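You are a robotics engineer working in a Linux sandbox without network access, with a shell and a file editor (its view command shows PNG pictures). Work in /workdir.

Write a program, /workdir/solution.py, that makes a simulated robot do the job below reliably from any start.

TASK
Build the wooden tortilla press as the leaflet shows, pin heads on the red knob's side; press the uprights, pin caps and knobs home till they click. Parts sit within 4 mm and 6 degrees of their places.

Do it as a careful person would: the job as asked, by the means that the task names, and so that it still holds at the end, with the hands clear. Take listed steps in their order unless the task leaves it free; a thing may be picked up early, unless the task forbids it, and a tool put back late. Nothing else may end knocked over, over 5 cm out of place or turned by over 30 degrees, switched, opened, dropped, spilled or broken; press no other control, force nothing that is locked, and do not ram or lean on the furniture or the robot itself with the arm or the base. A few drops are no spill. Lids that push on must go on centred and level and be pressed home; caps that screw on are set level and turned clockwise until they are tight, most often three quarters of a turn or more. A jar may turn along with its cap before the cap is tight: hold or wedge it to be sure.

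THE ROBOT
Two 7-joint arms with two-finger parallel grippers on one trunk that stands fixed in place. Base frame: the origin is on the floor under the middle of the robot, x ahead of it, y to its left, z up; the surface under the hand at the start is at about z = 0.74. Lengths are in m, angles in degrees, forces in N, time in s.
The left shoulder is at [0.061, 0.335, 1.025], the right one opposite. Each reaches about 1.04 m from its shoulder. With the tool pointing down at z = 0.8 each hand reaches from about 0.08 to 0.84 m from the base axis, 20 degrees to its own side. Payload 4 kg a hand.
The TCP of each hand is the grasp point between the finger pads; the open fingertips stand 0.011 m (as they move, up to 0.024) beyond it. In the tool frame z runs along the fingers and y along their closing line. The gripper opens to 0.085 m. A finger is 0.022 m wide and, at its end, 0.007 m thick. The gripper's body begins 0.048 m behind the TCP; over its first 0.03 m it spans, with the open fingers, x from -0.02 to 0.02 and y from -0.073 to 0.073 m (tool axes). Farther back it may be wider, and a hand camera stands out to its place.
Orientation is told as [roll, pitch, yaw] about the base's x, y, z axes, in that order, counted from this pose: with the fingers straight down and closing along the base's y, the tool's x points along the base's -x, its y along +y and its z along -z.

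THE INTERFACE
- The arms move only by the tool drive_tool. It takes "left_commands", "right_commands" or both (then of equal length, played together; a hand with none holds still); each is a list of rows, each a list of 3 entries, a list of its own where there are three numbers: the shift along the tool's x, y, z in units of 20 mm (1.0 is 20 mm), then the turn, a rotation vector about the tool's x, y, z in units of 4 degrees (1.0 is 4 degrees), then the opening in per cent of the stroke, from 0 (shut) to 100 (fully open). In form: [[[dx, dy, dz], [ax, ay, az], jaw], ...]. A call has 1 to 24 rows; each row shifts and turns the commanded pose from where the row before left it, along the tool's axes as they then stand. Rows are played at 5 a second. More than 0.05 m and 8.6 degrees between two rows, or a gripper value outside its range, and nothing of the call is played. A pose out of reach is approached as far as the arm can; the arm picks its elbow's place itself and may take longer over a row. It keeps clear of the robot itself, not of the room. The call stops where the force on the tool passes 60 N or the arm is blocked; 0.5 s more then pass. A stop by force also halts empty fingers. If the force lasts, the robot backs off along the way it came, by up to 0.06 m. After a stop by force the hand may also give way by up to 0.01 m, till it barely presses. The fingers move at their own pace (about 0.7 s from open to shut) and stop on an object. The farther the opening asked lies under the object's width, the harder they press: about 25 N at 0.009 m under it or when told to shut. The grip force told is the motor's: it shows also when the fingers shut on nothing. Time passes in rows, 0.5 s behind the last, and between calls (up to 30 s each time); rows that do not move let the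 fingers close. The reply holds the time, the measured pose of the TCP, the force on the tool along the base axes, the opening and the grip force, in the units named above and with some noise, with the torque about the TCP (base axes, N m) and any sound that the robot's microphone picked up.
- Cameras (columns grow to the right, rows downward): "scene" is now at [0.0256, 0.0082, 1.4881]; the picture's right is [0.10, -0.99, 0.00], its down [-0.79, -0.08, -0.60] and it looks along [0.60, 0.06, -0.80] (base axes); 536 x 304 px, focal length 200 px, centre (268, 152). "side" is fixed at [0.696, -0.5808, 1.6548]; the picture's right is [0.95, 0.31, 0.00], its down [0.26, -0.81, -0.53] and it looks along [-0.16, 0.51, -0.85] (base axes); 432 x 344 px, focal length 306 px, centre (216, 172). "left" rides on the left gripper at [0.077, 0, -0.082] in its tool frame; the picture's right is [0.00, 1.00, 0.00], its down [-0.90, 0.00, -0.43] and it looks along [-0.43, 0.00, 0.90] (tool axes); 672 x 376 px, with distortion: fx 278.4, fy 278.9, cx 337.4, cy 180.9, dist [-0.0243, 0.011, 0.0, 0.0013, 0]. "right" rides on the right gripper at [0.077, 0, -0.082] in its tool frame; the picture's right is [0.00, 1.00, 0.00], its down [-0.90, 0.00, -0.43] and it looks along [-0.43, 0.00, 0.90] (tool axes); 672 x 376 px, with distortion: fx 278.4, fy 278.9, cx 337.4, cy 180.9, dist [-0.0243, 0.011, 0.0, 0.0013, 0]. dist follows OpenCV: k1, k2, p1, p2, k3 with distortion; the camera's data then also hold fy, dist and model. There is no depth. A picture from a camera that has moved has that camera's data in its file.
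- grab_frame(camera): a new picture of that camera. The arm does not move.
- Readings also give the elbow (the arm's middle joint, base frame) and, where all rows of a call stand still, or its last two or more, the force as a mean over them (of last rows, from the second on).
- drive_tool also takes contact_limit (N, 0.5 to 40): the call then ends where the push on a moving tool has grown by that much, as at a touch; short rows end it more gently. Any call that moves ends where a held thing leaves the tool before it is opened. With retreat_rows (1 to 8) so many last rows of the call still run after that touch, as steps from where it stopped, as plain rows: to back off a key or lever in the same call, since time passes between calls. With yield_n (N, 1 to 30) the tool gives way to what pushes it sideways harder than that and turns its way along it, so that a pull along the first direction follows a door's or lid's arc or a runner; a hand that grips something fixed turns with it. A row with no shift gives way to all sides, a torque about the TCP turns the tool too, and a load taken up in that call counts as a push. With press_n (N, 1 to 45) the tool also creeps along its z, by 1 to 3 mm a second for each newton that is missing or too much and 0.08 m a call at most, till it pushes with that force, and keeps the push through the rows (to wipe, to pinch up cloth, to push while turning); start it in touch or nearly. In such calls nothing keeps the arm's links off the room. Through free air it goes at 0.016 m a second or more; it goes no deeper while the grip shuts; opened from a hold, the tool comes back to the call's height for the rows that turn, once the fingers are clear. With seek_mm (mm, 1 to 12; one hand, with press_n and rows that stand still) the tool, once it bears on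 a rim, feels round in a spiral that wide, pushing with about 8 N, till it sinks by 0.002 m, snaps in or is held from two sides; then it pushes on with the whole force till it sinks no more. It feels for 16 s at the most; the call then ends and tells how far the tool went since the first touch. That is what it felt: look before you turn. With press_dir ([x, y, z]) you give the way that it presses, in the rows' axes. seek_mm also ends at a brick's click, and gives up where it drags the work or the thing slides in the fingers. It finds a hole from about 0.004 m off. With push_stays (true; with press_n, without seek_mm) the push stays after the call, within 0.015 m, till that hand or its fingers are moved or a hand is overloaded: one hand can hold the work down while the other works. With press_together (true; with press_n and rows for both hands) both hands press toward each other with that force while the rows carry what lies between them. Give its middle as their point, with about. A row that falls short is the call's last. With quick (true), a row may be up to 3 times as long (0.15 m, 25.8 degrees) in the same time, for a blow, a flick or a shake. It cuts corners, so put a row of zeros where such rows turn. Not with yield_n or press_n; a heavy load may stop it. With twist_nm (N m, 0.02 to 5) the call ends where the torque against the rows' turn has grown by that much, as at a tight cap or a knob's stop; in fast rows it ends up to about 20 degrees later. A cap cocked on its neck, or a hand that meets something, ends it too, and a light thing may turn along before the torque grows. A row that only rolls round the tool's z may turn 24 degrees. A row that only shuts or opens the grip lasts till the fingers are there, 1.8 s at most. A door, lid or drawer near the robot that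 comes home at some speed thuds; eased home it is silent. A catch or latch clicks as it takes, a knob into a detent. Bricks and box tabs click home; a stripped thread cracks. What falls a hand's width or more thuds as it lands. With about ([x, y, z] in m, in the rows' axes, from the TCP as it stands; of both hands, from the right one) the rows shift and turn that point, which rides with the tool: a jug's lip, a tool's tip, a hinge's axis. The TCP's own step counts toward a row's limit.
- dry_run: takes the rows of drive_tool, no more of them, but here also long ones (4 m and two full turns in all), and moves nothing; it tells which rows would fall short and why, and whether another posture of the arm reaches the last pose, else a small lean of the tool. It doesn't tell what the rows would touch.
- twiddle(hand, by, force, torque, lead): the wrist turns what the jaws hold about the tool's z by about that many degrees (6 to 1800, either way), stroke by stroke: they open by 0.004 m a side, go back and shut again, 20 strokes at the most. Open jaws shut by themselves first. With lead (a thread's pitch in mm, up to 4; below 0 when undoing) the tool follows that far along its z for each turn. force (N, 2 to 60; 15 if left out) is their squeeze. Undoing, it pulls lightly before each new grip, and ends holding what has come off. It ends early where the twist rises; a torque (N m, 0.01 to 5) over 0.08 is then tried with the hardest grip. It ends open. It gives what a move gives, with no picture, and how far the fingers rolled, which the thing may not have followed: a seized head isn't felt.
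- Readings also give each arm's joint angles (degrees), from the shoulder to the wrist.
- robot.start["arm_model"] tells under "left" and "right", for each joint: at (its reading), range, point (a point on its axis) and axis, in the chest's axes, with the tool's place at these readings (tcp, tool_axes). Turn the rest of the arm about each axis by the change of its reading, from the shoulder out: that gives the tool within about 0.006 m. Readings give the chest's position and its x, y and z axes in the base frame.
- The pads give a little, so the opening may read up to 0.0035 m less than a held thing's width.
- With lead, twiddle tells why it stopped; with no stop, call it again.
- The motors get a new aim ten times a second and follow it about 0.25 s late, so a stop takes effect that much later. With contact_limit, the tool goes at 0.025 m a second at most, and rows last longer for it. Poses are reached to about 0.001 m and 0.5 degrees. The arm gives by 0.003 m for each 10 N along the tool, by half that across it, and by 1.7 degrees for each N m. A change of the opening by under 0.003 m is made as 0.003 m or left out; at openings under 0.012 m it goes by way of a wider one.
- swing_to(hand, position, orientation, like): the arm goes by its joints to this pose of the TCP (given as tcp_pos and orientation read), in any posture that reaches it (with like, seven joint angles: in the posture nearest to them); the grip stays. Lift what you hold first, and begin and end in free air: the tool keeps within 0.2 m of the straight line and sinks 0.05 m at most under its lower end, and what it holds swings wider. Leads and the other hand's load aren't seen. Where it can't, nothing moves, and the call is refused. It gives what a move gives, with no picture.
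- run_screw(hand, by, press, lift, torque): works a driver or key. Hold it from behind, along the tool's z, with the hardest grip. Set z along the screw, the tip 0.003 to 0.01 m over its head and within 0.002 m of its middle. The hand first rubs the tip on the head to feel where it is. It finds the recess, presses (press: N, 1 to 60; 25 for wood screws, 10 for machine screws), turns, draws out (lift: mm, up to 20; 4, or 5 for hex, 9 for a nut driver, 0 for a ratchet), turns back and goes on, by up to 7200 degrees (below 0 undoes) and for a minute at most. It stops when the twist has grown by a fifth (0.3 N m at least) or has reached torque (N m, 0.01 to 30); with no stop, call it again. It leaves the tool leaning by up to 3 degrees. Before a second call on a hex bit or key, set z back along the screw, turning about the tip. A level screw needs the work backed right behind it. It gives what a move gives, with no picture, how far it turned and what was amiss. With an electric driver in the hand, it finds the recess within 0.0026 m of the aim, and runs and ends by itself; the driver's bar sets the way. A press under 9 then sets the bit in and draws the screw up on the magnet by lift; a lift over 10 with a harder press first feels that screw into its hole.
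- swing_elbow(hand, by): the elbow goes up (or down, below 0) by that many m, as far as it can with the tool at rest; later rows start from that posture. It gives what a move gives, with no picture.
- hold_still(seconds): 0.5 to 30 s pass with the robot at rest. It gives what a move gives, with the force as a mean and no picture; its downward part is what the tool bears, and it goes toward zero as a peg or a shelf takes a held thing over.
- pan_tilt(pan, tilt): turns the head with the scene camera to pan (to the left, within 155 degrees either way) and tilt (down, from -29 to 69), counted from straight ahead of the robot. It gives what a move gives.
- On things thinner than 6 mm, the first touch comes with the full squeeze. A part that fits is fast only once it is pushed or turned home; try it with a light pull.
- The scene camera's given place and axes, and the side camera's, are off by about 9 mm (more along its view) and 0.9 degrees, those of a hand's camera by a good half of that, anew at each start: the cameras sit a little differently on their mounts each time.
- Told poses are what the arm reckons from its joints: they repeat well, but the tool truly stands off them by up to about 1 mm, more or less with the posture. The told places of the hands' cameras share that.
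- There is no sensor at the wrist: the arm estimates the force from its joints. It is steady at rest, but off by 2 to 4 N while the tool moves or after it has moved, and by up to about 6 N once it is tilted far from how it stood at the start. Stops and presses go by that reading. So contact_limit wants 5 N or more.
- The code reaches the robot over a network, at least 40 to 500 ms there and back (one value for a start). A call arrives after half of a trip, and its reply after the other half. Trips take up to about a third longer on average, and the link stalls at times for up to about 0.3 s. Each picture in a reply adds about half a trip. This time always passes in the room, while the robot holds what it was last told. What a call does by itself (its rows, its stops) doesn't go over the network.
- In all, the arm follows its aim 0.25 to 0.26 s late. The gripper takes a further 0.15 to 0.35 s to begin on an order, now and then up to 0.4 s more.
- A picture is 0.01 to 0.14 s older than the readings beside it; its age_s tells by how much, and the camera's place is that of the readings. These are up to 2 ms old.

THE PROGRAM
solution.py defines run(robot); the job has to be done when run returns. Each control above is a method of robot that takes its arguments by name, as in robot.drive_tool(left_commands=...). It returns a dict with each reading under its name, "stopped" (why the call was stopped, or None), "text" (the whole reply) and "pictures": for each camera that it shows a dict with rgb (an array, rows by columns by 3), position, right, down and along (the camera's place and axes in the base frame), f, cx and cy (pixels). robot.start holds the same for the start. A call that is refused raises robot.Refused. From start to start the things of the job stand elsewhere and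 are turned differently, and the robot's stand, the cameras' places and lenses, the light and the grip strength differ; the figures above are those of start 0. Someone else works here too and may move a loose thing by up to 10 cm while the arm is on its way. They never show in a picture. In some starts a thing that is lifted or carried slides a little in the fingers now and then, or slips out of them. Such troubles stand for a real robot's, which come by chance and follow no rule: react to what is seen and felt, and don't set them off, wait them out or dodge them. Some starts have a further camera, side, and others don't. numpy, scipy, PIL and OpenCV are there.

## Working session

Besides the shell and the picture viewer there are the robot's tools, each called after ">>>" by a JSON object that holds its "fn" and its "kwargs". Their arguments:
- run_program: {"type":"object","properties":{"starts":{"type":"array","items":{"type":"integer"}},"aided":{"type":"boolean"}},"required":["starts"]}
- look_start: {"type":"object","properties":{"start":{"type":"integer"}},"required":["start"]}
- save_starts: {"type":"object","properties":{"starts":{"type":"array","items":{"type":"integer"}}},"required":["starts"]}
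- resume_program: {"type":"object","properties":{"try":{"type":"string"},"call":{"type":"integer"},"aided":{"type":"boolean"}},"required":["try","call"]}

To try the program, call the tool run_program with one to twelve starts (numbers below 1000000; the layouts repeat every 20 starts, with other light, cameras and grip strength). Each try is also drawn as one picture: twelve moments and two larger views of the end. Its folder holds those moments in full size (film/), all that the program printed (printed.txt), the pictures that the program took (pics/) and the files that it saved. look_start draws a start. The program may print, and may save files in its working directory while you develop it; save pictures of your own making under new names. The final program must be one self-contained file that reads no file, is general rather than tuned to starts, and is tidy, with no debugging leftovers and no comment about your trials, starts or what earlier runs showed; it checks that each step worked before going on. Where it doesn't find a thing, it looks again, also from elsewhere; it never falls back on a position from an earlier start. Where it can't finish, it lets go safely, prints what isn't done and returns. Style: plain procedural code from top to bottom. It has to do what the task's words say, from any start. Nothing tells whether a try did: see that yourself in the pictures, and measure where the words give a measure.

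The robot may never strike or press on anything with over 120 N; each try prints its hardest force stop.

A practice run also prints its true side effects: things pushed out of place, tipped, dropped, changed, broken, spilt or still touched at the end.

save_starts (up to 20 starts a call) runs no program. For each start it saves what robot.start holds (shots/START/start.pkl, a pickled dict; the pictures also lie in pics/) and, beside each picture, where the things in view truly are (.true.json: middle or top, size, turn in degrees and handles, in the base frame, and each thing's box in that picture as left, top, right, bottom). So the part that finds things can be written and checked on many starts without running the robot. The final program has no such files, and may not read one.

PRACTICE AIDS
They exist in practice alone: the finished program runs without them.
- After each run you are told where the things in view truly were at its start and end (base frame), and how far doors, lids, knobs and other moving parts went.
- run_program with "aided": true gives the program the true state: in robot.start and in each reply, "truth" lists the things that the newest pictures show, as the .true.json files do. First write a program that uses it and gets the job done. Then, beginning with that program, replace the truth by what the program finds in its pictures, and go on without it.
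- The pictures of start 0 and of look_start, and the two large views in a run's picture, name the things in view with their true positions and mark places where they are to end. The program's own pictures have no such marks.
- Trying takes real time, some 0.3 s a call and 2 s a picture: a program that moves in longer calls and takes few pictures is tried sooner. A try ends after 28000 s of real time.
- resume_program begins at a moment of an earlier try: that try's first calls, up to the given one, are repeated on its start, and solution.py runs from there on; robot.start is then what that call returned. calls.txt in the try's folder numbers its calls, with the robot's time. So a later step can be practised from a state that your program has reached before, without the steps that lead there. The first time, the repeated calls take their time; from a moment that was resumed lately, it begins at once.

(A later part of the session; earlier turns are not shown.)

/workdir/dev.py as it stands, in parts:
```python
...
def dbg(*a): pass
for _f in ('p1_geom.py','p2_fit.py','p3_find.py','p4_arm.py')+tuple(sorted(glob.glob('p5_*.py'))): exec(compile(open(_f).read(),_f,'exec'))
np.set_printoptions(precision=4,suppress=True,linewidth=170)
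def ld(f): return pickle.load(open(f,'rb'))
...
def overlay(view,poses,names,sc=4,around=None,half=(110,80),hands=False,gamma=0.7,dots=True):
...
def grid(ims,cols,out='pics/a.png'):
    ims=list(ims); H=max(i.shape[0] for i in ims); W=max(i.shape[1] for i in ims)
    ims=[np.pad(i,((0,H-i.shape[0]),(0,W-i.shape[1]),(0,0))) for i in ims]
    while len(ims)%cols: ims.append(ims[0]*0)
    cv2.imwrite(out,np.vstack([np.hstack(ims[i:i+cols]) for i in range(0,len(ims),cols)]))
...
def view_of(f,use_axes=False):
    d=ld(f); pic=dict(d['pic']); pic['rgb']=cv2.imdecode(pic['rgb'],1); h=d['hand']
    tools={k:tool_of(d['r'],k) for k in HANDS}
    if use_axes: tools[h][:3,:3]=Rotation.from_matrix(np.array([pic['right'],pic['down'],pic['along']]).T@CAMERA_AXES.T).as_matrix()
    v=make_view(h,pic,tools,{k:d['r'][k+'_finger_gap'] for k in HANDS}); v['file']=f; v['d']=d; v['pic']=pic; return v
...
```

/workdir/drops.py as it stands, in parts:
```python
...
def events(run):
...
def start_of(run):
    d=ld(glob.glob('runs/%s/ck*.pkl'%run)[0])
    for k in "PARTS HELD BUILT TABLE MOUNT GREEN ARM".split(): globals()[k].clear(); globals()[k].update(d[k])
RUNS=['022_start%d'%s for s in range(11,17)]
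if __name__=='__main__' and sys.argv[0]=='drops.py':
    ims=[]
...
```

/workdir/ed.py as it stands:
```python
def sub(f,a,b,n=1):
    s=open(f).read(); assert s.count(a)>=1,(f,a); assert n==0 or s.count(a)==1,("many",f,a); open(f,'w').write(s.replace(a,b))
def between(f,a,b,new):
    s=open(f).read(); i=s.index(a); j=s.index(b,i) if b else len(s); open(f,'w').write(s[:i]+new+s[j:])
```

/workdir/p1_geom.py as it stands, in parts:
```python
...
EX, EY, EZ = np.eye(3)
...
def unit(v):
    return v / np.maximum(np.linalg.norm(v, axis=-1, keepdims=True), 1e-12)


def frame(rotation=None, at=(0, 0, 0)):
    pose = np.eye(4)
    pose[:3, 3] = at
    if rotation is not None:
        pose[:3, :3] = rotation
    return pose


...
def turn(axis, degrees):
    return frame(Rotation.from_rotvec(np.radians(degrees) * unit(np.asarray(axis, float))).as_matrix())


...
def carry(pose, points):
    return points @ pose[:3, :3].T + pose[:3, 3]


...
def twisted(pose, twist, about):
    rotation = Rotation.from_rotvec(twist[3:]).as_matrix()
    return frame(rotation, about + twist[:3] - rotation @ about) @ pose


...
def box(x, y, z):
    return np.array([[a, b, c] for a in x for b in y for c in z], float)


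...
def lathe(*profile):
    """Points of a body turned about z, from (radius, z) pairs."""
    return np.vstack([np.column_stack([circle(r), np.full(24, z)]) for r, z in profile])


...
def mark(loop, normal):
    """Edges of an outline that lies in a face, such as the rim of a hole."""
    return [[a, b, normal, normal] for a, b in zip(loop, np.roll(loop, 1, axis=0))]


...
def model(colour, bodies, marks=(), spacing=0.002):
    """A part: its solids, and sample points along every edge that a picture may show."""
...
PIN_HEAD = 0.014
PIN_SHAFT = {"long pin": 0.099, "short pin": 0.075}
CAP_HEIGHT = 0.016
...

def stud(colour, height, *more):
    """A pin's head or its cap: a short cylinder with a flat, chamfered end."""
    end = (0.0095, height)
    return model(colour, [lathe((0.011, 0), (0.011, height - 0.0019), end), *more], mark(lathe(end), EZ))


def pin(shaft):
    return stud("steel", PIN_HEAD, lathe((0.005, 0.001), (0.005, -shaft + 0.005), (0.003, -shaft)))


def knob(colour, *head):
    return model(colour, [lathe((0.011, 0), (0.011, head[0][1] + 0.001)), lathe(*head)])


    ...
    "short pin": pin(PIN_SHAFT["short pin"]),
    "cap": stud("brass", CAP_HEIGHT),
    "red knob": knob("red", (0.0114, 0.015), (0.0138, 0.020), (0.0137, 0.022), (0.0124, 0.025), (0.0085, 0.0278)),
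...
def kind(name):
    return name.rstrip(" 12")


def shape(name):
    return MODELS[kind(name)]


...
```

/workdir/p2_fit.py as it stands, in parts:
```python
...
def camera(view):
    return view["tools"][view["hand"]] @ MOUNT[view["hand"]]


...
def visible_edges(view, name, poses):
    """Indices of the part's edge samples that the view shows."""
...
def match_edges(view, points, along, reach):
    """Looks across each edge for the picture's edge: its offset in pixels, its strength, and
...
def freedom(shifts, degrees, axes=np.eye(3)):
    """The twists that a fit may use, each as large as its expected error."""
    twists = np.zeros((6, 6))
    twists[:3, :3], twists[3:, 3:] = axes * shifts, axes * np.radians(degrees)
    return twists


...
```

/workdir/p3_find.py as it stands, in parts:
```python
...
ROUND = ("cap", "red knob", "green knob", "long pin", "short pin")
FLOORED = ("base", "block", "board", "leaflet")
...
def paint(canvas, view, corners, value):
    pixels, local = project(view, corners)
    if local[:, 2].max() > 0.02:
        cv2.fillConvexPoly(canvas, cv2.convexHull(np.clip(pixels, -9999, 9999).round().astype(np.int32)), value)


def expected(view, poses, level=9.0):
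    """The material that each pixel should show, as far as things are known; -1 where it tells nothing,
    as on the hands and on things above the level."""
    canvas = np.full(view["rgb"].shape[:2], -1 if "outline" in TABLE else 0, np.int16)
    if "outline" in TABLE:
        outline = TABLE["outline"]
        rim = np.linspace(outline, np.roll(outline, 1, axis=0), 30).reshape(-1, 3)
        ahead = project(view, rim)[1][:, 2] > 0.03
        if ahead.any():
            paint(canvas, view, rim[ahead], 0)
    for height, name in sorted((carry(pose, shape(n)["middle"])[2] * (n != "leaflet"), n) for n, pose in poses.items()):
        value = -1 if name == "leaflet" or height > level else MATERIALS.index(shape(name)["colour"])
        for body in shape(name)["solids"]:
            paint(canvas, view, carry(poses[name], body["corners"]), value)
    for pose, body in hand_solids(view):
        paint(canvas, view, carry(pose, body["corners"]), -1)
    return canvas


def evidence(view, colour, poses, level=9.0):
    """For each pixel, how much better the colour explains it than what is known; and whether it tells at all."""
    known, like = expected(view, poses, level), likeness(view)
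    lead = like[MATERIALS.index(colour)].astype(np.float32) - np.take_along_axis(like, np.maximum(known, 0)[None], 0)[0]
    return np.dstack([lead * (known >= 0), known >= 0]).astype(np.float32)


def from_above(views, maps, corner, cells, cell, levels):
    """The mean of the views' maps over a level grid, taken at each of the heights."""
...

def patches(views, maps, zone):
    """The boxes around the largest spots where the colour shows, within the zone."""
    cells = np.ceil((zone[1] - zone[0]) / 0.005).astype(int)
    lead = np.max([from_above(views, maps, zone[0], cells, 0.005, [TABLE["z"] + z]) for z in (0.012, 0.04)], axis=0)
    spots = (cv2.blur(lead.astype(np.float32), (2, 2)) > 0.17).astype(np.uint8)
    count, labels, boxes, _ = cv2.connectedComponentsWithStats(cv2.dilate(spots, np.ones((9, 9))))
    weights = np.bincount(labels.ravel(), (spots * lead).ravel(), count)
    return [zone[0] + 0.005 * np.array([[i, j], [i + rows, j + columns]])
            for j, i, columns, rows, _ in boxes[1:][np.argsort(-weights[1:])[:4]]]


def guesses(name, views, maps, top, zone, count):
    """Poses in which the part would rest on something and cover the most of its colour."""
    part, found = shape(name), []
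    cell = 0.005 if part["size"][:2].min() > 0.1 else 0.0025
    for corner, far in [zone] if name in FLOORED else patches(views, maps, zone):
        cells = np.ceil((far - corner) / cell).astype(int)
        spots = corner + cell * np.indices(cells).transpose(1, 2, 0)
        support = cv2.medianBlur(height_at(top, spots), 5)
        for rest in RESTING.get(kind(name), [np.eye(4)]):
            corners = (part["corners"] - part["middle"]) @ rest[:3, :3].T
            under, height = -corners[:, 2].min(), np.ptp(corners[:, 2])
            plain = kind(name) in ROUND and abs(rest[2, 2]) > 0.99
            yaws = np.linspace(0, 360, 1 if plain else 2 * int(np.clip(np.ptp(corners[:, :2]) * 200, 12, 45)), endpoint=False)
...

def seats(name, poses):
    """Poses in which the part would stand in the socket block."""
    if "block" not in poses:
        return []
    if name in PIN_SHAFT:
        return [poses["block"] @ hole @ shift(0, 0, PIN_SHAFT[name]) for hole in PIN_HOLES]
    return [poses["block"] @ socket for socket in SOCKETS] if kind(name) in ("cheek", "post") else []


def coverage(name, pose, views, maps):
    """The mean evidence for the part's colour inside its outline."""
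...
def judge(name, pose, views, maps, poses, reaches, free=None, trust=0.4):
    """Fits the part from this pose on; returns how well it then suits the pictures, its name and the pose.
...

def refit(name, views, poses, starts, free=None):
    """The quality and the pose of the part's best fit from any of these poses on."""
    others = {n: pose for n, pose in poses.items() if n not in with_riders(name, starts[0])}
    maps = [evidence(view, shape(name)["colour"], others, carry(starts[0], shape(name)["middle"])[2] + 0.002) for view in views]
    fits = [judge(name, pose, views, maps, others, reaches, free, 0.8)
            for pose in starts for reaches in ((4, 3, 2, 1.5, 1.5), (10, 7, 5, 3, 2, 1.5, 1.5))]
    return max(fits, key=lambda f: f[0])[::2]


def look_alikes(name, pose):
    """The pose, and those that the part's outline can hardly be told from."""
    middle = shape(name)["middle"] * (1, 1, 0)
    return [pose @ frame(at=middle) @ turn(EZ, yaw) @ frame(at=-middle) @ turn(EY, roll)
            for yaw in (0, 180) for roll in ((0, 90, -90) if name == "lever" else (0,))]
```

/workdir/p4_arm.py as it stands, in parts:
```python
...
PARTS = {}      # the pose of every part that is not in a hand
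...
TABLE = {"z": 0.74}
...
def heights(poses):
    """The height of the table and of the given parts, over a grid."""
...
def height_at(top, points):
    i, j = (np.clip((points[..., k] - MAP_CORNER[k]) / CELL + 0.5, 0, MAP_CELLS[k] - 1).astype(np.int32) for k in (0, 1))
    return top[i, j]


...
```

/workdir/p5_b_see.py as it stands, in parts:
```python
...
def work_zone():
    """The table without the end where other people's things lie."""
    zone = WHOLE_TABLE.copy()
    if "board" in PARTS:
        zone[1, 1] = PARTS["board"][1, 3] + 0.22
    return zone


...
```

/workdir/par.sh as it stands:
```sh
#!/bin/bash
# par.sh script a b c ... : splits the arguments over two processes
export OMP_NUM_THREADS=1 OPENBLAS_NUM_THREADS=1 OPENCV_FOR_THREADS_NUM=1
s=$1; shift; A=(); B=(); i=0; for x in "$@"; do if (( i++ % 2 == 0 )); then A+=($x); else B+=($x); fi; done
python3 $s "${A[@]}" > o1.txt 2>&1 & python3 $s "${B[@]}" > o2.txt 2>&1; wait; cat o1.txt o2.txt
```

```bash
cd /workdir && mkdir -p bak && cp p*.py bak/ && cat > e.py <<'EOF'
from ed import *
sub('p1_geom.py','''def stud(colour, height, *more):
    """A pin's head or its cap: a short cylinder with a flat, chamfered end."""
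    end = (0.0095, height)
    return model(colour, [lathe((0.011, 0), (0.011, height - 0.0019), end), *more], mark(lathe(end), EZ))


def pin(shaft):
    return stud("steel", PIN_HEAD, lathe((0.005, 0.001), (0.005, -shaft + 0.005), (0.003, -shaft)))


def knob(colour, *head):
    return model(colour, [lathe((0.011, 0), (0.011, head[0][1] + 0.001)), lathe(*head)])
''','''def stud(colour, height, bodies=(), marks=()):
    """A pin's head or its cap: a short cylinder with a flat, chamfered end."""
    end = (0.0095, height)
    return model(colour, [lathe((0.011, 0), (0.011, height - 0.0019), end), *bodies], [*mark(lathe(end), EZ), *marks])


def pin(shaft):
    step = 0.011 - shaft
    return stud("steel", PIN_HEAD, [lathe((0.005, 0.001), (0.005, step + 0.001), (0.004, step)),
                                    lathe((0.0036, step + 0.001), (0.0036, 0.002 - shaft), (0.002, -shaft))])


def knob(colour, *head):
    return model(colour, [lathe((0.011, 0), (0.011, head[0][1] + 0.001)), lathe(*head)], mark(lathe((0.0043, 0)), -EZ))
''')
sub('p1_geom.py','''stud("brass", CAP_HEIGHT),''','''stud("brass", CAP_HEIGHT, marks=mark(lathe((0.004, 0)), -EZ)),''')
sub('p3_find.py','''        outline = TABLE["outline"]
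        rim =''','''        outline = TABLE["outline"] - 0.012 * unit(TABLE["outline"] - TABLE["outline"].mean(0))
        rim =''')
sub('p3_find.py','''            paint(canvas, view, carry(poses[name], body["corners"]), value)
    for pose''','''            corners = body["corners"] + 0.15 * (name == "leaflet") * (body["corners"] - body["middle"])
            paint(canvas, view, carry(poses[name], corners), value)
    for pose''')
between('p3_find.py','def patches(','def guesses(','''def patches(views, maps, zone):
    """The spots where the colour shows within the zone, the largest first: the middle of each, and its box."""
    cells = np.ceil((zone[1] - zone[0]) / 0.005).astype(int)
    lead = np.max([from_above(views, maps, zone[0], cells, 0.005, [TABLE["z"] + z]) for z in (0.012, 0.04, 0.07)], axis=0)
    spots = (cv2.blur(lead.astype(np.float32), (2, 2)) > 0.17).astype(np.uint8)
    count, labels, boxes, _ = cv2.connectedComponentsWithStats(cv2.dilate(spots, np.ones((9, 9))))
    weights, *moments = (np.bincount(labels.ravel(), (spots * lead ** 2 * by).ravel(), count) for by in (1, *np.indices(cells)))
    return [(zone[0] + 0.005 * np.array(moments)[:, k] / weights[k], zone[0] + 0.005 * np.cumsum(boxes[k, :4].reshape(2, 2), 0)[:, ::-1])
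            for k in 1 + np.argsort(-weights[1:])]


''')
sub('p3_find.py','''else patches(views, maps, zone):''','''else [patch[1] for patch in patches(views, maps, zone)[:4]]:''')
EOF
python3 e.py && cat > t36.py <<'EOF'
exec(open('drops.py').read())
def known_at(e):
    # parts as known, without those dropped so far (these are placed by hand from the truth where possible)
    d=ld(e['s'][0]); return dict(d['parts'])
for run in sys.argv[1:]:
    run='022_start'+run; start_of(run); out=[]
    for e in events(run):
        if not e['c']: continue
        vs=[view_of(f,True) for f in e['s']]; W=known_at(e); PARTS.clear(); PARTS.update(W)
        maps=[evidence(v,shape(e['name'])['colour'],W) for v in vs]
        P=patches(vs,maps,work_zone()); d=[np.linalg.norm(m-e['at'][:2]) for m,b in P]
        k=int(np.argmin(d)) if d else -1
        out.append('%s %d/%d %.0fmm'%(e['tag'],k,len(d),d[k]*1000 if d else -1))
    print(run,' | '.join(out),flush=True)
EOF
./par.sh t36.py 11 12 13 14 15 16
```

```text
022_start11 shortpin 0/4 17mm | redknob 0/2 0mm | longpin 0/5 34mm | post2 0/6 6mm | post1 0/7 1mm | plate 0/6 21mm
022_start13 post2 0/3 4mm | cap2 0/1 2mm | post1 0/2 51mm | greenknob 0/1 2mm | cap1 1/2 1mm | longpin 1/6 5mm | redknob 0/2 1mm | plate 0/3 10mm
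022_start15 post2 0/2 1mm | greenknob 0/1 5mm | post1 0/3 7mm | redknob 0/2 13mm | cap2 1/4 3mm | cap1 1/3 24mm | lever 0/7 6mm
022_start12 redknob 0/3 3mm | post1 0/6 4mm | longpin 2/7 12mm | cap2 0/2 2mm | cap1 0/3 2mm | shortpin 0/7 34mm | plate 0/6 13mm
022_start14 longpin 1/4 13mm | redknob 0/1 3mm | cap1 0/1 1mm | post2 0/5 4mm | greenknob 0/1 2mm | post1 0/3 4mm | shortpin 1/3 7mm | lever 0/3 2mm
022_start16 post1 0/2 0mm | shortpin 2/7 26mm | cap1 0/3 2mm | cap2 0/4 4mm | greenknob 0/1 1mm | longpin 0/10 15mm | lever 0/4 9mm
```

```bash
cd /workdir && cat > e.py <<'EOF'
from ed import *
sub('p3_find.py','''def seats(name, poses):''','''def probes(name, rim, chance):
    """Points within the part and in a rim around it, counted from its middle, and what each counts for."""
    part = shape(name)
    points = chance.uniform(-1, 1, (6000, 3)) * (part["size"] / 2 + rim)
    outside = np.min([((points + part["middle"]) @ body["planes"][:, :3].T + body["planes"][:, 3]).max(1) for body in part["solids"]], axis=0)
    return np.vstack([points[outside < 0][:120], points[(outside > 0.3 * rim) & (outside < rim)][:120]]), np.repeat([1, -0.5], 120) / 120


def tumbles(name, views, maps, top, spot, count=6):
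    """Poses of any tilt near the spot, in which the part fills the space where its colour shows from all sides."""
    size, chance = np.linalg.norm(shape(name)["size"]), np.random.default_rng(0)
    cell, half = 0.0012 + size / 80, 0.03 + 0.6 * size
    corner, cells = np.append(spot[:2] - half, TABLE["z"] - cell), (int(2 * half / cell),) * 2
    levels = np.arange(corner[2], spot[2] + 0.1, cell)
    space = np.stack([from_above(views, maps, corner, cells, cell, [z]) for z in levels], axis=2)
    support = height_at(cv2.erode(top, np.ones((5, 5))), corner[:2] + cell * np.indices(cells).transpose(1, 2, 0))
    space[levels < support[..., None] - 0.001] = -0.5
    points, weights = probes(name, 3 * cell, chance)

    def score(rotations, places):
        at = ((points @ rotations.transpose(0, 2, 1) + places[:, None] - corner) / cell + 0.5).astype(int)
        return space.ravel()[np.ravel_multi_index(np.moveaxis(at, 2, 0), space.shape, mode="clip")] @ weights

    likely = np.maximum(space.ravel().astype(float), 0) ** 3 + 1e-12
    rotations = Rotation.from_quat(chance.normal(size=(6000, 4))).as_matrix()
    places = corner + cell * np.transpose(np.unravel_index(chance.choice(len(likely), 6000, p=likely / likely.sum()), space.shape))
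    places -= (rotations @ points[chance.integers(0, 120, 6000), :, None])[..., 0]
    scores = score(rotations, places)
    for scale in np.geomspace(1, 0.1, 120):
        keep = np.argsort(-scores)[:int(100 + 500 * scale ** 2)]
        rotations, places, scores = rotations[keep], places[keep], scores[keep]
        spread = scale * chance.random((len(keep), 2, 3)) ** 2 * chance.normal(size=(len(keep), 2, 3))
        turned, shifted = rotations @ Rotation.from_rotvec(1.5 * spread[:, 0]).as_matrix(), places + (0.01 + 0.2 * size) * spread[:, 1]
        tried = score(turned, shifted)
        better = tried > scores
        rotations[better], places[better], scores[better] = turned[better], shifted[better], tried[better]
    found = []
    for k in np.argsort(-scores):
        pose = frame(rotations[k], places[k]) @ frame(at=-shape(name)["middle"])
        if len(found) < count and all(unlike(name, pose, other) for other in found):
            found.append(pose)
    return found


def unlike(name, a, b):
    """Whether two poses of the part differ by more than a fit of its edges would mend."""
    ends = shape(name)["middle"] + np.diag(shape(name)["size"])[2 * (kind(name) in ROUND):] / 2
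    return np.linalg.norm(carry(a, ends) - carry(b, ends), axis=1).max() > 0.005


def seats(name, poses):''')
sub('p3_find.py','''def refit(name''','''def make_out(name, views, poses, spot, hints):
    """The quality and the pose of the best fit near the spot, however the part may lie there."""
    maps, top = [evidence(view, shape(name)["colour"], poses) for view in views], heights(poses)
    zone = spot[:2] + np.outer((-1, 1), (1, 1)) * (0.03 + 0.6 * np.linalg.norm(shape(name)["size"]))
    starts = hints + seats(name, poses) + guesses(name, views, maps, top, zone, 3) + tumbles(name, views, maps, top, spot)
    starts = [pose for pose in starts if (np.abs(carry(pose, shape(name)["middle"])[:2] - spot[:2]) < zone[1] - spot[:2]).all()]
    free = freedom((0.003,) * 3, (min(0.4 / shape(name)["size"].max(), 12),) * 3)
    fits = [judge(name, pose, views, maps, poses, (8, 6, 4, 3, 2, 1.5), free) for pose in starts]
    for quality, _, pose in sorted(fits, key=lambda f: -f[0])[:2]:
        fits += [judge(name, alike, views, maps, poses, (5, 4, 3, 2, 1.5, 1.5), free) for alike in look_alikes(name, pose)]
    dbg(sorted(round(f[0], 2) for f in fits)[::-1][:6])
    return max(fits, key=lambda f: f[0])[::2]


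def refit(name''')
between('p3_find.py','def look_alikes',None,'''def look_alikes(name, pose):
    """The pose, and those that the part's outline can hardly be told from."""
    middle = shape(name)["middle"] * (1, name != "plate", name not in FLOORED)
    turns = [turn(EX if kind(name) in ROUND + ("cheek", "post") else EZ, angle) for angle in (0, 180)]
    rolls = [turn(EY, angle) for angle in (0, 90, 180, 270)] if name == "lever" else [turn(EZ, 0), turn(EZ, 90)] if kind(name) in ("cheek", "post") else [np.eye(4)]
    return [pose @ frame(at=middle) @ over @ roll @ frame(at=-middle) for over in turns for roll in rolls]
''')
EOF
python3 e.py && cat > t37.py <<'EOF'
exec(open('drops.py').read())
LAST=[]
def dbg(*a): LAST[:]=a
for run in sys.argv[1:]:
    run='022_start'+run; start_of(run); extra={}; ims=[]
    for e in events(run):
        if not e['c']: continue
        vs=[view_of(f,True) for f in e['s']]; cs=[view_of(f,True) for f in e['c']]; W={**ld(e['s'][0])['parts'],**extra}; PARTS.clear(); PARTS.update(W); n=e['name']
        maps=[evidence(v,shape(n)['colour'],W) for v in vs]
        P=patches(vs,maps,work_zone()); d=[np.linalg.norm(m-e['at'][:2]) for m,b in P]; k=int(np.argmin(d))
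        spot=np.append(P[k][0],0); spot[2]=height_at(heights(W),spot)+0.012; t0=time.time()
        q,p=make_out(n,cs,W,spot,[]); extra[n]=p
        t=min(e['truth'],key=lambda t:np.linalg.norm(e['at']-t['centre'])); tilt=np.degrees(np.arccos(np.clip(p[2,2],-1,1))); er=np.linalg.norm(carry(p,shape(n)['middle'])-e['at'])*1000
        print(run[-2:],e['k'],n,'rank',k,'views',len(cs),'q %.2f err %.1f tilt %d/%d %.0fs'%(q,er,tilt,t['tilt'],time.time()-t0),np.array(LAST[0]),'!!!'*bool(er>3 or abs(tilt-t['tilt'])>6),flush=True)
    pickle.dump(extra,open('extra%s.pkl'%run[-2:],'wb'))
EOF
./par.sh t37.py 11 12 13 14 15 16
```

```text
11 0 short pin rank 0 views 3 q 0.85 err 0.8 tilt 84/95 1s [0.85 0.85 0.84 0.83 0.59 0.56] !!!
11 1 red knob rank 0 views 3 q 0.86 err 0.4 tilt 1/0 2s [0.86 0.85 0.84 0.84 0.82 0.39] 
11 3 long pin rank 0 views 3 q 0.90 err 0.5 tilt 69/111 2s [0.9  0.9  0.89 0.88 0.63 0.62] !!!
11 4 post 2 rank 0 views 3 q 0.49 err 5.1 tilt 90/90 3s [0.49 0.44 0.43 0.42 0.42 0.4 ] !!!
11 5 post 1 rank 0 views 3 q 0.88 err 0.3 tilt 89/90 2s [0.88 0.87 0.86 0.86 0.86 0.86] 
11 7 plate rank 0 views 3 q 0.77 err 0.6 tilt 0/0 2s [0.77 0.76 0.75 0.45 0.45 0.44] 
13 0 post 2 rank 0 views 3 q 0.85 err 1.5 tilt 90/90 3s [0.85 0.85 0.85 0.85 0.84 0.84] 
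13 1 cap 2 rank 0 views 3 q 0.86 err 0.9 tilt 178/180 1s [0.86 0.84 0.84 0.64 0.63 0.62] 
13 2 post 1 rank 0 views 3 q 0.90 err 1.1 tilt 89/90 2s [0.9  0.9  0.89 0.89 0.62 0.62] 
13 3 green knob rank 0 views 3 q 0.86 err 0.6 tilt 3/0 2s [0.86 0.85 0.44 0.44 0.43 0.43] 
13 4 cap 1 rank 0 views 3 q 0.77 err 0.8 tilt 88/89 2s [0.77 0.74 0.73 0.72 0.62 0.59] 
p3_find.py:119: RuntimeWarning: invalid value encountered in divide
  return [(zone[0] + 0.005 * np.array(moments)[:, k] / weights[k], zone[0] + 0.005 * np.cumsum(boxes[k, :4].reshape(2, 2), 0)[:, ::-1])
p4_arm.py:158: RuntimeWarning: invalid value encountered in cast
  i, j = (np.clip((points[..., k] - MAP_CORNER[k]) / CELL + 0.5, 0, MAP_CELLS[k] - 1).astype(np.int32) for k in (0, 1))
Traceback (most recent call last):
  File "/workdir/t37.py", line 11, in <module>
    spot=np.append(P[k][0],0); spot[2]=height_at(heights(W),spot)+0.012; t0=time.time()
                                       ~~~~~~~~~^^^^^^^^^^^^^^^^^
  File "p4_arm.py", line 159, in height_at
    return top[i, j]
           ~~~^^^^^^
IndexError: index -2147483648 is out of bounds for axis 0 with size 800
12 0 red knob rank 0 views 3 q 0.70 err 1.7 tilt 178/180 2s [0.7  0.68 0.68 0.57 0.56 0.56] 
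12 1 post 1 rank 0 views 3 q 0.84 err 0.8 tilt 89/90 2s [0.84 0.83 0.83 0.59 0.58 0.57] 
12 3 long pin rank 2 views 3 q 0.77 err 1.0 tilt 86/94 2s [0.77 0.75 0.61 0.58 0.57 0.55] !!!
12 4 cap 2 rank 0 views 3 q 0.65 err 1.0 tilt 84/88 2s [0.65 0.65 0.63 0.61 0.55 0.54] 
12 5 cap 1 rank 0 views 3 q 0.73 err 0.9 tilt 177/180 2s [0.73 0.73 0.72 0.67 0.67 0.67] 
12 6 short pin rank 1 views 3 q 0.72 err 1.3 tilt 90/90 2s [0.72 0.72 0.72 0.71 0.56 0.56] 
12 7 plate rank 0 views 3 q 0.62 err 28.6 tilt 169/12 3s [0.62 0.56 0.39 0.39 0.34 0.34] !!!
14 0 long pin rank 1 views 3 q 0.66 err 0.5 tilt 86/94 2s [0.66 0.65 0.64 0.63 0.53 0.46] !!!
14 1 red knob rank 0 views 3 q 0.83 err 0.7 tilt 1/0 1s [0.83 0.83 0.83 0.83 0.35 0.35] 
14 2 cap 1 rank 0 views 3 q 0.80 err 0.9 tilt 1/0 1s [0.8  0.78 0.59 0.59 0.55 0.54] 
14 3 post 2 rank 0 views 3 q 0.84 err 0.9 tilt 89/90 2s [0.84 0.83 0.83 0.83 0.83 0.47] 
14 4 green knob rank 0 views 3 q 0.75 err 0.8 tilt 68/66 2s [0.75 0.74 0.71 0.7  0.7  0.33] 
14 5 post 1 rank 0 views 3 q 0.82 err 0.6 tilt 89/90 3s [0.82 0.82 0.82 0.82 0.82 0.8 ] 
14 6 short pin rank 1 views 3 q 0.70 err 0.5 tilt 84/95 2s [0.7  0.7  0.7  0.67 0.59 0.47] !!!
14 7 lever rank 0 views 3 q 0.64 err 9.3 tilt 6/80 3s [0.64 0.63 0.63 0.61 0.59 0.58] !!!
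16 0 post 1 rank 0 views 3 q 0.88 err 0.9 tilt 89/90 3s [0.88 0.88 0.88 0.88 0.87 0.57] 
16 1 short pin rank 2 views 3 q 0.71 err 0.8 tilt 84/95 2s [0.71 0.7  0.69 0.69 0.68 0.46] !!!
16 2 cap 1 rank 0 views 3 q 0.81 err 1.2 tilt 1/0 1s [0.81 0.79 0.76 0.56 0.56 0.55] 
16 4 cap 2 rank 0 views 3 q 0.82 err 0.5 tilt 0/0 1s [0.82 0.81 0.79 0.79 0.57 0.55] 
16 5 green knob rank 0 views 3 q 0.79 err 0.8 tilt 0/0 2s [0.79 0.79 0.77 0.75 0.46 0.43] 
16 6 long pin rank 0 views 3 q 0.71 err 0.8 tilt 86/93 2s [0.71 0.7  0.69 0.59 0.57 0.54] !!!
16 7 lever rank 0 views 3 q 0.89 err 1.0 tilt 90/90 3s [0.89 0.88 0.7  0.59 0.58 0.56] 
```

```bash
cd /workdir && cat > e.py <<'EOF'
from ed import *
sub('p3_find.py','''np.bincount(labels.ravel(), (spots * lead ** 2 * by).ravel(), count)''','''np.bincount(labels.ravel(), ((spots * lead ** 2 + 1e-9) * by).ravel(), count)''')
sub('t37.py','abs(tilt-t[\'tilt\'])>6','abs((180-tilt if "pin" in n else tilt)-t[\'tilt\'])>6')
EOF
python3 e.py; ./par.sh t37.py 13 15 | tail -11; cat > t38.py <<'EOF'
exec(open('drops.py').read())
ims=[]
for r,k in [a.split('.') for a in sys.argv[1:]]:
    run='022_start'+r; start_of(run); e=[e for e in events(run) if e['k']==int(k)][0]; W={**ld(e['s'][0])['parts'],**ld('extra%s.pkl'%r)}
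    for f in e['c']:
        v=view_of(f,True); h=(150,100) if k=='7' else (75,50); ims.append(overlay(v,W,[e['name']],sc=200/h[0],around=e['at'],half=h))
grid(ims,3)
EOF
python3 t38.py 11.4 12.7 14.7
```

```text
13 4 cap 1 rank 0 views 3 q 0.77 err 0.8 tilt 88/89 2s [0.77 0.74 0.73 0.72 0.62 0.59] 
13 5 long pin rank 1 views 3 q 0.76 err 0.8 tilt 86/94 2s [0.76 0.76 0.75 0.71 0.67 0.66] 
13 6 red knob rank 0 views 3 q 0.87 err 1.1 tilt 2/0 2s [0.87 0.86 0.63 0.57 0.56 0.47] 
13 7 plate rank 0 views 3 q 0.87 err 1.6 tilt 0/0 3s [0.87 0.87 0.87 0.84 0.74 0.74] 
15 0 post 2 rank 0 views 3 q 0.84 err 1.3 tilt 89/90 2s [0.84 0.84 0.84 0.83 0.83 0.8 ] 
15 1 green knob rank 0 views 3 q 0.67 err 0.7 tilt 179/180 2s [0.67 0.66 0.45 0.45 0.42 0.38] 
15 2 post 1 rank 0 views 3 q 0.83 err 1.2 tilt 89/90 2s [0.83 0.83 0.83 0.82 0.56 0.55] 
15 3 red knob rank 0 views 3 q 0.61 err 1.3 tilt 178/180 1s [0.61 0.57 0.55 0.48 0.45 0.43] 
15 4 cap 2 rank 1 views 3 q 0.68 err 1.9 tilt 90/88 1s [0.68 0.67 0.61 0.57 0.55 0.51] 
15 5 cap 1 rank 1 views 3 q 0.64 err 1.2 tilt 178/180 1s [0.64 0.62 0.62 0.57 0.55 0.54] 
15 7 lever rank 0 views 3 q 0.94 err 1.6 tilt 0/0 2s [0.94 0.94 0.93 0.76 0.76 0.76] 
```

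View /workdir/pics/a.png

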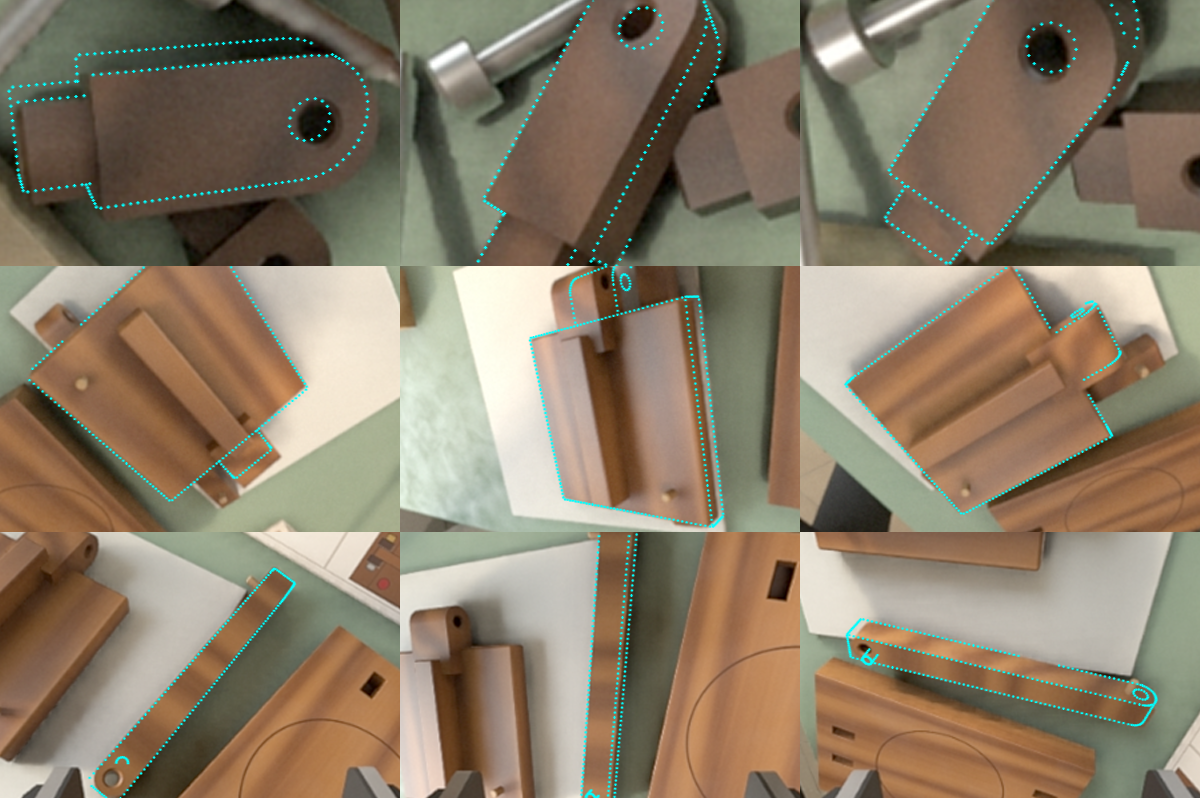

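```bash
cd /workdir && cat > e.py <<'EOF'
from ed import *
between('p3_find.py','def look_alikes',None,'''def look_alikes(name, pose):
    """The pose, and those that the part's outline can hardly be told from."""
    if name == "plate":
        pivot, turns = 0.01 * EZ, [turn(EZ, yaw) @ turn(EY, 180 * (pose[2, 2] < 0)) for yaw in range(0, 360, 90)]
    elif name == "lever" or name in FLOORED:
        rolls = range(0, 360, 90) if name == "lever" else [0]
        pivot, turns = shape(name)["middle"] * EY, [turn(EZ, yaw) @ turn(EY, roll) for yaw in (0, 180) for roll in rolls]
    else:
        pivot, turns = shape(name)["middle"], [turn(EX, over) @ turn(EZ, yaw) for over in (0, 180) for yaw in (0, 90)]
    return [pose @ frame(at=pivot) @ about @ frame(at=-pivot) for about in turns]
''')
between('p3_find.py','''    fits = [judge(name, pose, views, maps, poses, (8, 6''','def refit(name','''    fits, chance = [], np.random.default_rng(0)
    for stage in range(3):
        fits += [judge(name, pose, views, maps, poses, (8, 6, 4, 3, 2, 1.5, 1.5), free) for pose in starts]
        fits = sorted((f for f in fits if name != "plate" or f[2][2, 2] > 0 or stage == 0), key=lambda f: -f[0])
        starts = [alike for _, _, pose in fits[:2] for alike in look_alikes(name, pose)]
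        if stage:
            starts = [twisted(pose, 0.7 * free @ chance.normal(size=6), carry(pose, shape(name)["middle"])) for _, _, pose in fits[:2] * 4]
    dbg([round(f[0], 2) for f in fits[:12:2]])
    return fits[0][::2]


''')
EOF
python3 e.py; ./par.sh t37.py 11 12 13 14 15 16 | awk '{print}' | cut -c1-110
```

```text
11 0 short pin rank 0 views 3 q 0.85 err 0.7 tilt 85/95 3s [0.85 0.84 0.84 0.83 0.83 0.8 ] 
11 1 red knob rank 0 views 3 q 0.88 err 0.4 tilt 0/0 3s [0.88 0.85 0.85 0.84 0.84 0.83] 
11 3 long pin rank 0 views 3 q 0.90 err 0.5 tilt 69/111 3s [0.9  0.9  0.9  0.9  0.9  0.89] 
11 4 post 2 rank 0 views 3 q 0.86 err 0.6 tilt 89/90 4s [0.86 0.85 0.47 0.43 0.41 0.38] 
11 5 post 1 rank 0 views 3 q 0.88 err 0.4 tilt 89/90 3s [0.88 0.86 0.86 0.86 0.86 0.86] 
11 7 plate rank 0 views 3 q 0.77 err 0.6 tilt 0/0 4s [0.77 0.77 0.77 0.77 0.76 0.75] 
13 0 post 2 rank 0 views 3 q 0.85 err 1.5 tilt 90/90 4s [0.85 0.85 0.85 0.84 0.84 0.84] 
13 1 cap 2 rank 0 views 3 q 0.86 err 0.9 tilt 178/180 2s [0.86 0.86 0.86 0.84 0.84 0.72] 
13 2 post 1 rank 0 views 3 q 0.90 err 1.1 tilt 89/90 3s [0.9  0.9  0.9  0.9  0.89 0.88] 
13 3 green knob rank 0 views 3 q 0.86 err 0.7 tilt 3/0 3s [0.86 0.85 0.85 0.85 0.85 0.83] 
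13 4 cap 1 rank 0 views 3 q 0.74 err 0.8 tilt 88/89 2s [0.74 0.73 0.72 0.72 0.71 0.69] 
13 5 long pin rank 1 views 3 q 0.78 err 0.8 tilt 86/94 3s [0.78 0.77 0.77 0.76 0.76 0.71] 
13 6 red knob rank 0 views 3 q 0.88 err 1.2 tilt 1/0 3s [0.88 0.87 0.87 0.86 0.86 0.86] 
13 7 plate rank 0 views 3 q 0.88 err 1.7 tilt 0/0 4s [0.88 0.87 0.87 0.87 0.86 0.86] 
15 0 post 2 rank 0 views 3 q 0.84 err 1.3 tilt 89/90 2s [0.84 0.84 0.84 0.83 0.83 0.83] 
15 1 green knob rank 0 views 3 q 0.68 err 0.8 tilt 179/180 2s [0.68 0.67 0.63 0.62 0.45 0.44] 
15 2 post 1 rank 0 views 3 q 0.83 err 1.2 tilt 90/90 2s [0.83 0.83 0.83 0.82 0.82 0.8 ] 
15 3 red knob rank 0 views 3 q 0.59 err 1.4 tilt 178/180 2s [0.59 0.59 0.58 0.56 0.54 0.48] 
15 4 cap 2 rank 1 views 3 q 0.66 err 1.6 tilt 88/88 2s [0.66 0.64 0.62 0.61 0.6  0.6 ] 
15 5 cap 1 rank 1 views 3 q 0.67 err 1.6 tilt 176/180 2s [0.67 0.64 0.63 0.63 0.57 0.56] 
15 7 lever rank 0 views 3 q 0.95 err 1.5 tilt 0/0 4s [0.95 0.94 0.94 0.94 0.94 0.93] 
12 0 red knob rank 0 views 3 q 0.70 err 1.8 tilt 178/180 3s [0.7  0.68 0.68 0.67 0.66 0.59] 
12 1 post 1 rank 0 views 3 q 0.84 err 0.7 tilt 89/90 3s [0.84 0.83 0.83 0.83 0.82 0.8 ] 
12 3 long pin rank 2 views 3 q 0.78 err 1.1 tilt 86/94 3s [0.78 0.77 0.77 0.75 0.69 0.64] 
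12 4 cap 2 rank 0 views 3 q 0.66 err 1.5 tilt 97/88 2s [0.66 0.64 0.64 0.64 0.63 0.62] !!!
12 5 cap 1 rank 0 views 3 q 0.75 err 1.0 tilt 178/180 2s [0.75 0.73 0.72 0.72 0.71 0.67] 
12 6 short pin rank 1 views 3 q 0.72 err 1.3 tilt 90/90 2s [0.72 0.72 0.72 0.72 0.72 0.71] 
12 7 plate rank 0 views 3 q 0.81 err 1.3 tilt 12/12 3s [0.81 0.79 0.79 0.52 0.48 0.38] 
14 0 long pin rank 1 views 3 q 0.65 err 0.5 tilt 86/94 3s [0.65 0.65 0.64 0.64 0.64 0.62] 
14 1 red knob rank 0 views 3 q 0.83 err 0.7 tilt 1/0 3s [0.83 0.82 0.82 0.82 0.82 0.82] 
14 2 cap 1 rank 0 views 3 q 0.80 err 0.9 tilt 2/0 2s [0.8  0.78 0.75 0.72 0.7  0.65] 
14 3 post 2 rank 0 views 3 q 0.86 err 0.9 tilt 89/90 3s [0.86 0.84 0.83 0.83 0.83 0.83] 
14 4 green knob rank 0 views 3 q 0.76 err 1.1 tilt 67/66 3s [0.76 0.74 0.73 0.72 0.7  0.7 ] 
14 5 post 1 rank 0 views 3 q 0.83 err 0.6 tilt 89/90 3s [0.83 0.83 0.83 0.82 0.82 0.82] 
14 6 short pin rank 1 views 3 q 0.70 err 0.5 tilt 84/95 3s [0.7  0.7  0.7  0.7  0.69 0.61] 
14 7 lever rank 0 views 3 q 0.76 err 1.3 tilt 79/80 4s [0.76 0.75 0.74 0.73 0.71 0.71] 
16 0 post 1 rank 0 views 3 q 0.88 err 0.9 tilt 89/90 3s [0.88 0.88 0.88 0.88 0.88 0.87] 
16 1 short pin rank 2 views 3 q 0.73 err 0.7 tilt 84/95 3s [0.73 0.72 0.71 0.71 0.7  0.65] 
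16 2 cap 1 rank 0 views 3 q 0.79 err 1.2 tilt 1/0 2s [0.79 0.79 0.79 0.77 0.76 0.73] 
16 4 cap 2 rank 0 views 3 q 0.83 err 0.5 tilt 0/0 1s [0.83 0.81 0.81 0.78 0.77 0.75] 
16 5 green knob rank 0 views 3 q 0.79 err 0.8 tilt 0/0 2s [0.79 0.78 0.78 0.76 0.73 0.71] 
16 6 long pin rank 0 views 3 q 0.70 err 0.8 tilt 86/93 2s [0.7  0.69 0.65 0.61 0.6  0.53] 
16 7 lever rank 0 views 3 q 0.89 err 1.1 tilt 90/90 3s [0.89 0.89 0.89 0.88 0.88 0.88] 
```

```bash
cd /workdir && cat > t39.py <<'EOF'
exec(open('drops.py').read())
ims=[]
def holed(name,views,W,pose):
    out=[]
    for p in look_alikes(name,pose)[::2]:
        h=c=0; s=[]
        for v in views:
            i=visible_edges(v,name,{**W,name:p}); i=i[np.linalg.norm(shape(name)['at'][i,:2],axis=1)<0.005]
            if len(i):
                off,st,_=match_edges(v,carry(p,shape(name)['at'][i]),shape(name)['along'][i]@p[:3,:3].T,2); s+=list(st)
        out.append((len(s),round(float(np.mean(s)),3) if s else 0))
    return out
for r in '11 12 13 14 15 16'.split():
  run='022_start'+r; start_of(run)
  for e in events(run):
    if not e['c'] or 'cap' not in e['tag']: continue
    W={**ld(e['s'][0])['parts'],**ld('extra%s.pkl'%r)}; cs=[view_of(f,True) for f in e['c']]
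    print(r,e['k'],round(W[e['name']][2,2],2),holed(e['name'],cs,W,W[e['name']]))
    if abs(W[e['name']][2,2])<.7:
      for v in cs: ims.append(overlay(v,W,[],sc=6,around=e['at'],half=(30,25)))
grid(ims,3)
EOF
python3 t39.py
```

```text
12 4 -0.13 [(32, 0.136), (24, 0.09)]
12 5 -1.0 [(72, 0.308), (0, 0)]
13 1 -1.0 [(72, 0.351), (0, 0)]
13 4 0.02 [(0, 0), (24, 0.047)]
14 2 1.0 [(0, 0), (72, 0.007)]
15 4 0.03 [(24, 0.136), (24, 0.036)]
15 5 -1.0 [(72, 0.303), (0, 0)]
16 2 1.0 [(0, 0), (72, 0.019)]
16 4 1.0 [(0, 0), (72, 0.019)]
```

View /workdir/pics/a.png

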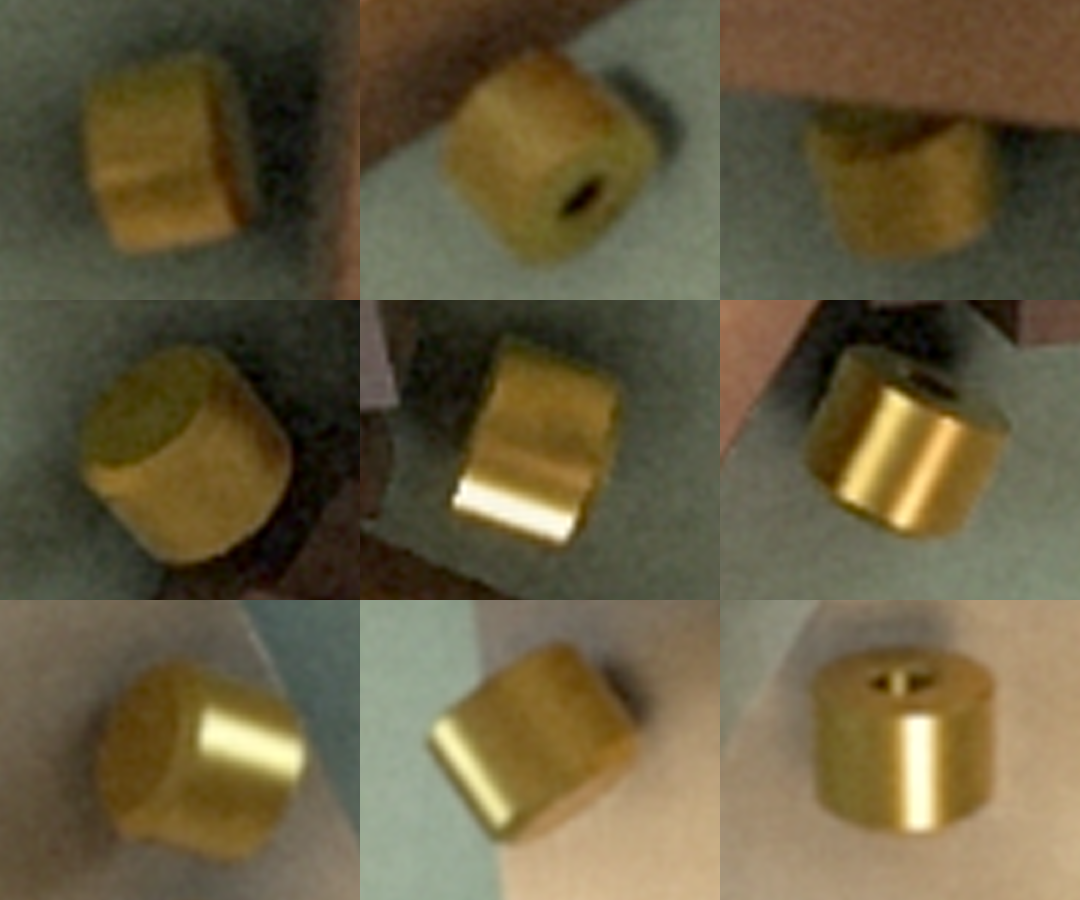

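```bash
cd /workdir && cat > e.py <<'EOF'
from ed import *
sub('p3_find.py','''def make_out(name''','''def hole_shows(name, pose, views, poses):
    """How clearly the views show the cap's hole where this pose has it; below 0 where that end is plain."""
    part, total = shape(name), 0.0
    for view in views:
        index = visible_edges(view, name, {**poses, name: pose})
        index = index[np.linalg.norm(part["at"][index, :2], axis=1) < 0.005]
        if len(index):
            strength = match_edges(view, carry(pose, part["at"][index]), part["along"][index] @ pose[:3, :3].T, 2)[1]
            total += (strength - 0.08).sum() * (unit(camera(view)[:3, 3] - pose[:3, 3]) @ pose[:3, 2]) ** 2
    return total


def make_out(name''')
sub('p3_find.py','''    """The quality and the pose of the best fit near the spot, however the part may lie there."""''','''    """The best fit near the spot, however the part may lie there: its quality, name and pose."""''')
sub('p3_find.py','''    return fits[0][::2]
''','''    quality, _, pose = fits[0]
    if kind(name) == "cap":
        pose = max(look_alikes(name, pose), key=lambda alike: hole_shows(name, alike, views, poses))
    if name in PIN_SHAFT:
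        dbg("steel", quality, coverage(name, pose, views, maps))
    return quality, name, pose
''')
sub('t37.py','q,p=make_out','q,_,p=make_out')
EOF
python3 e.py; cat > t40.py <<'EOF'
exec(open('drops.py').read())
LAST=[]
def dbg(*a): LAST[:]=a
for r in sys.argv[1:]:
    run='022_start'+r; start_of(run); X=ld('extra%s.pkl'%r); extra={}
    for e in events(run):
        if not e['c']: continue
        cs=[view_of(f,True) for f in e['c']]; n=e['name']; W={**ld(e['s'][0])['parts'],**extra}; out=[]
        if 'pin' in n:
            make_out(n,cs,W,e['at'],[]); out.append('TRUE %.2f/%.2f'%tuple(LAST[1:]))
            o={'long pin':'short pin','short pin':'long pin'}[n]; make_out(o+' 2',cs,W,e['at'],[]) if 0 else None
            W2={k:v for k,v in W.items() if k!=o}; make_out(o,cs,W2,e['at'],[]); out.append('twin %.2f/%.2f'%tuple(LAST[1:]))
        extra[n]=W[n]=X[n]
        for m in ('short pin','long pin','cap 2','cheek 1','lever','green knob'):
            if m==n or (m in W and np.linalg.norm(carry(W[m],shape(m)['middle'])-e['at'])<(0.3 if m=='lever' else 0.13)): continue
            try: q=make_out(m,cs,{k:v for k,v in W.items() if k!=m},e['at'],[])[0]
            except IndexError: q=-1
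            out.append('%s %.2f'%(m[:5],q)+('/%.2f'%LAST[2] if 'pin' in m else ''))
        print(r,e['k'],n,'|',', '.join(out),flush=True)
EOF
./par.sh t40.py 11 12 13 14 15 16
```

```text
Traceback (most recent call last):
  File "/workdir/t40.py", line 18, in <module>
    out.append('%s %.2f'%(m[:5],q)+('/%.2f'%LAST[2] if 'pin' in m else ''))
                                            ~~~~^^^
IndexError: list index out of range
Traceback (most recent call last):
  File "/workdir/t40.py", line 18, in <module>
    out.append('%s %.2f'%(m[:5],q)+('/%.2f'%LAST[2] if 'pin' in m else ''))
                                            ~~~~^^^
IndexError: list index out of range
```

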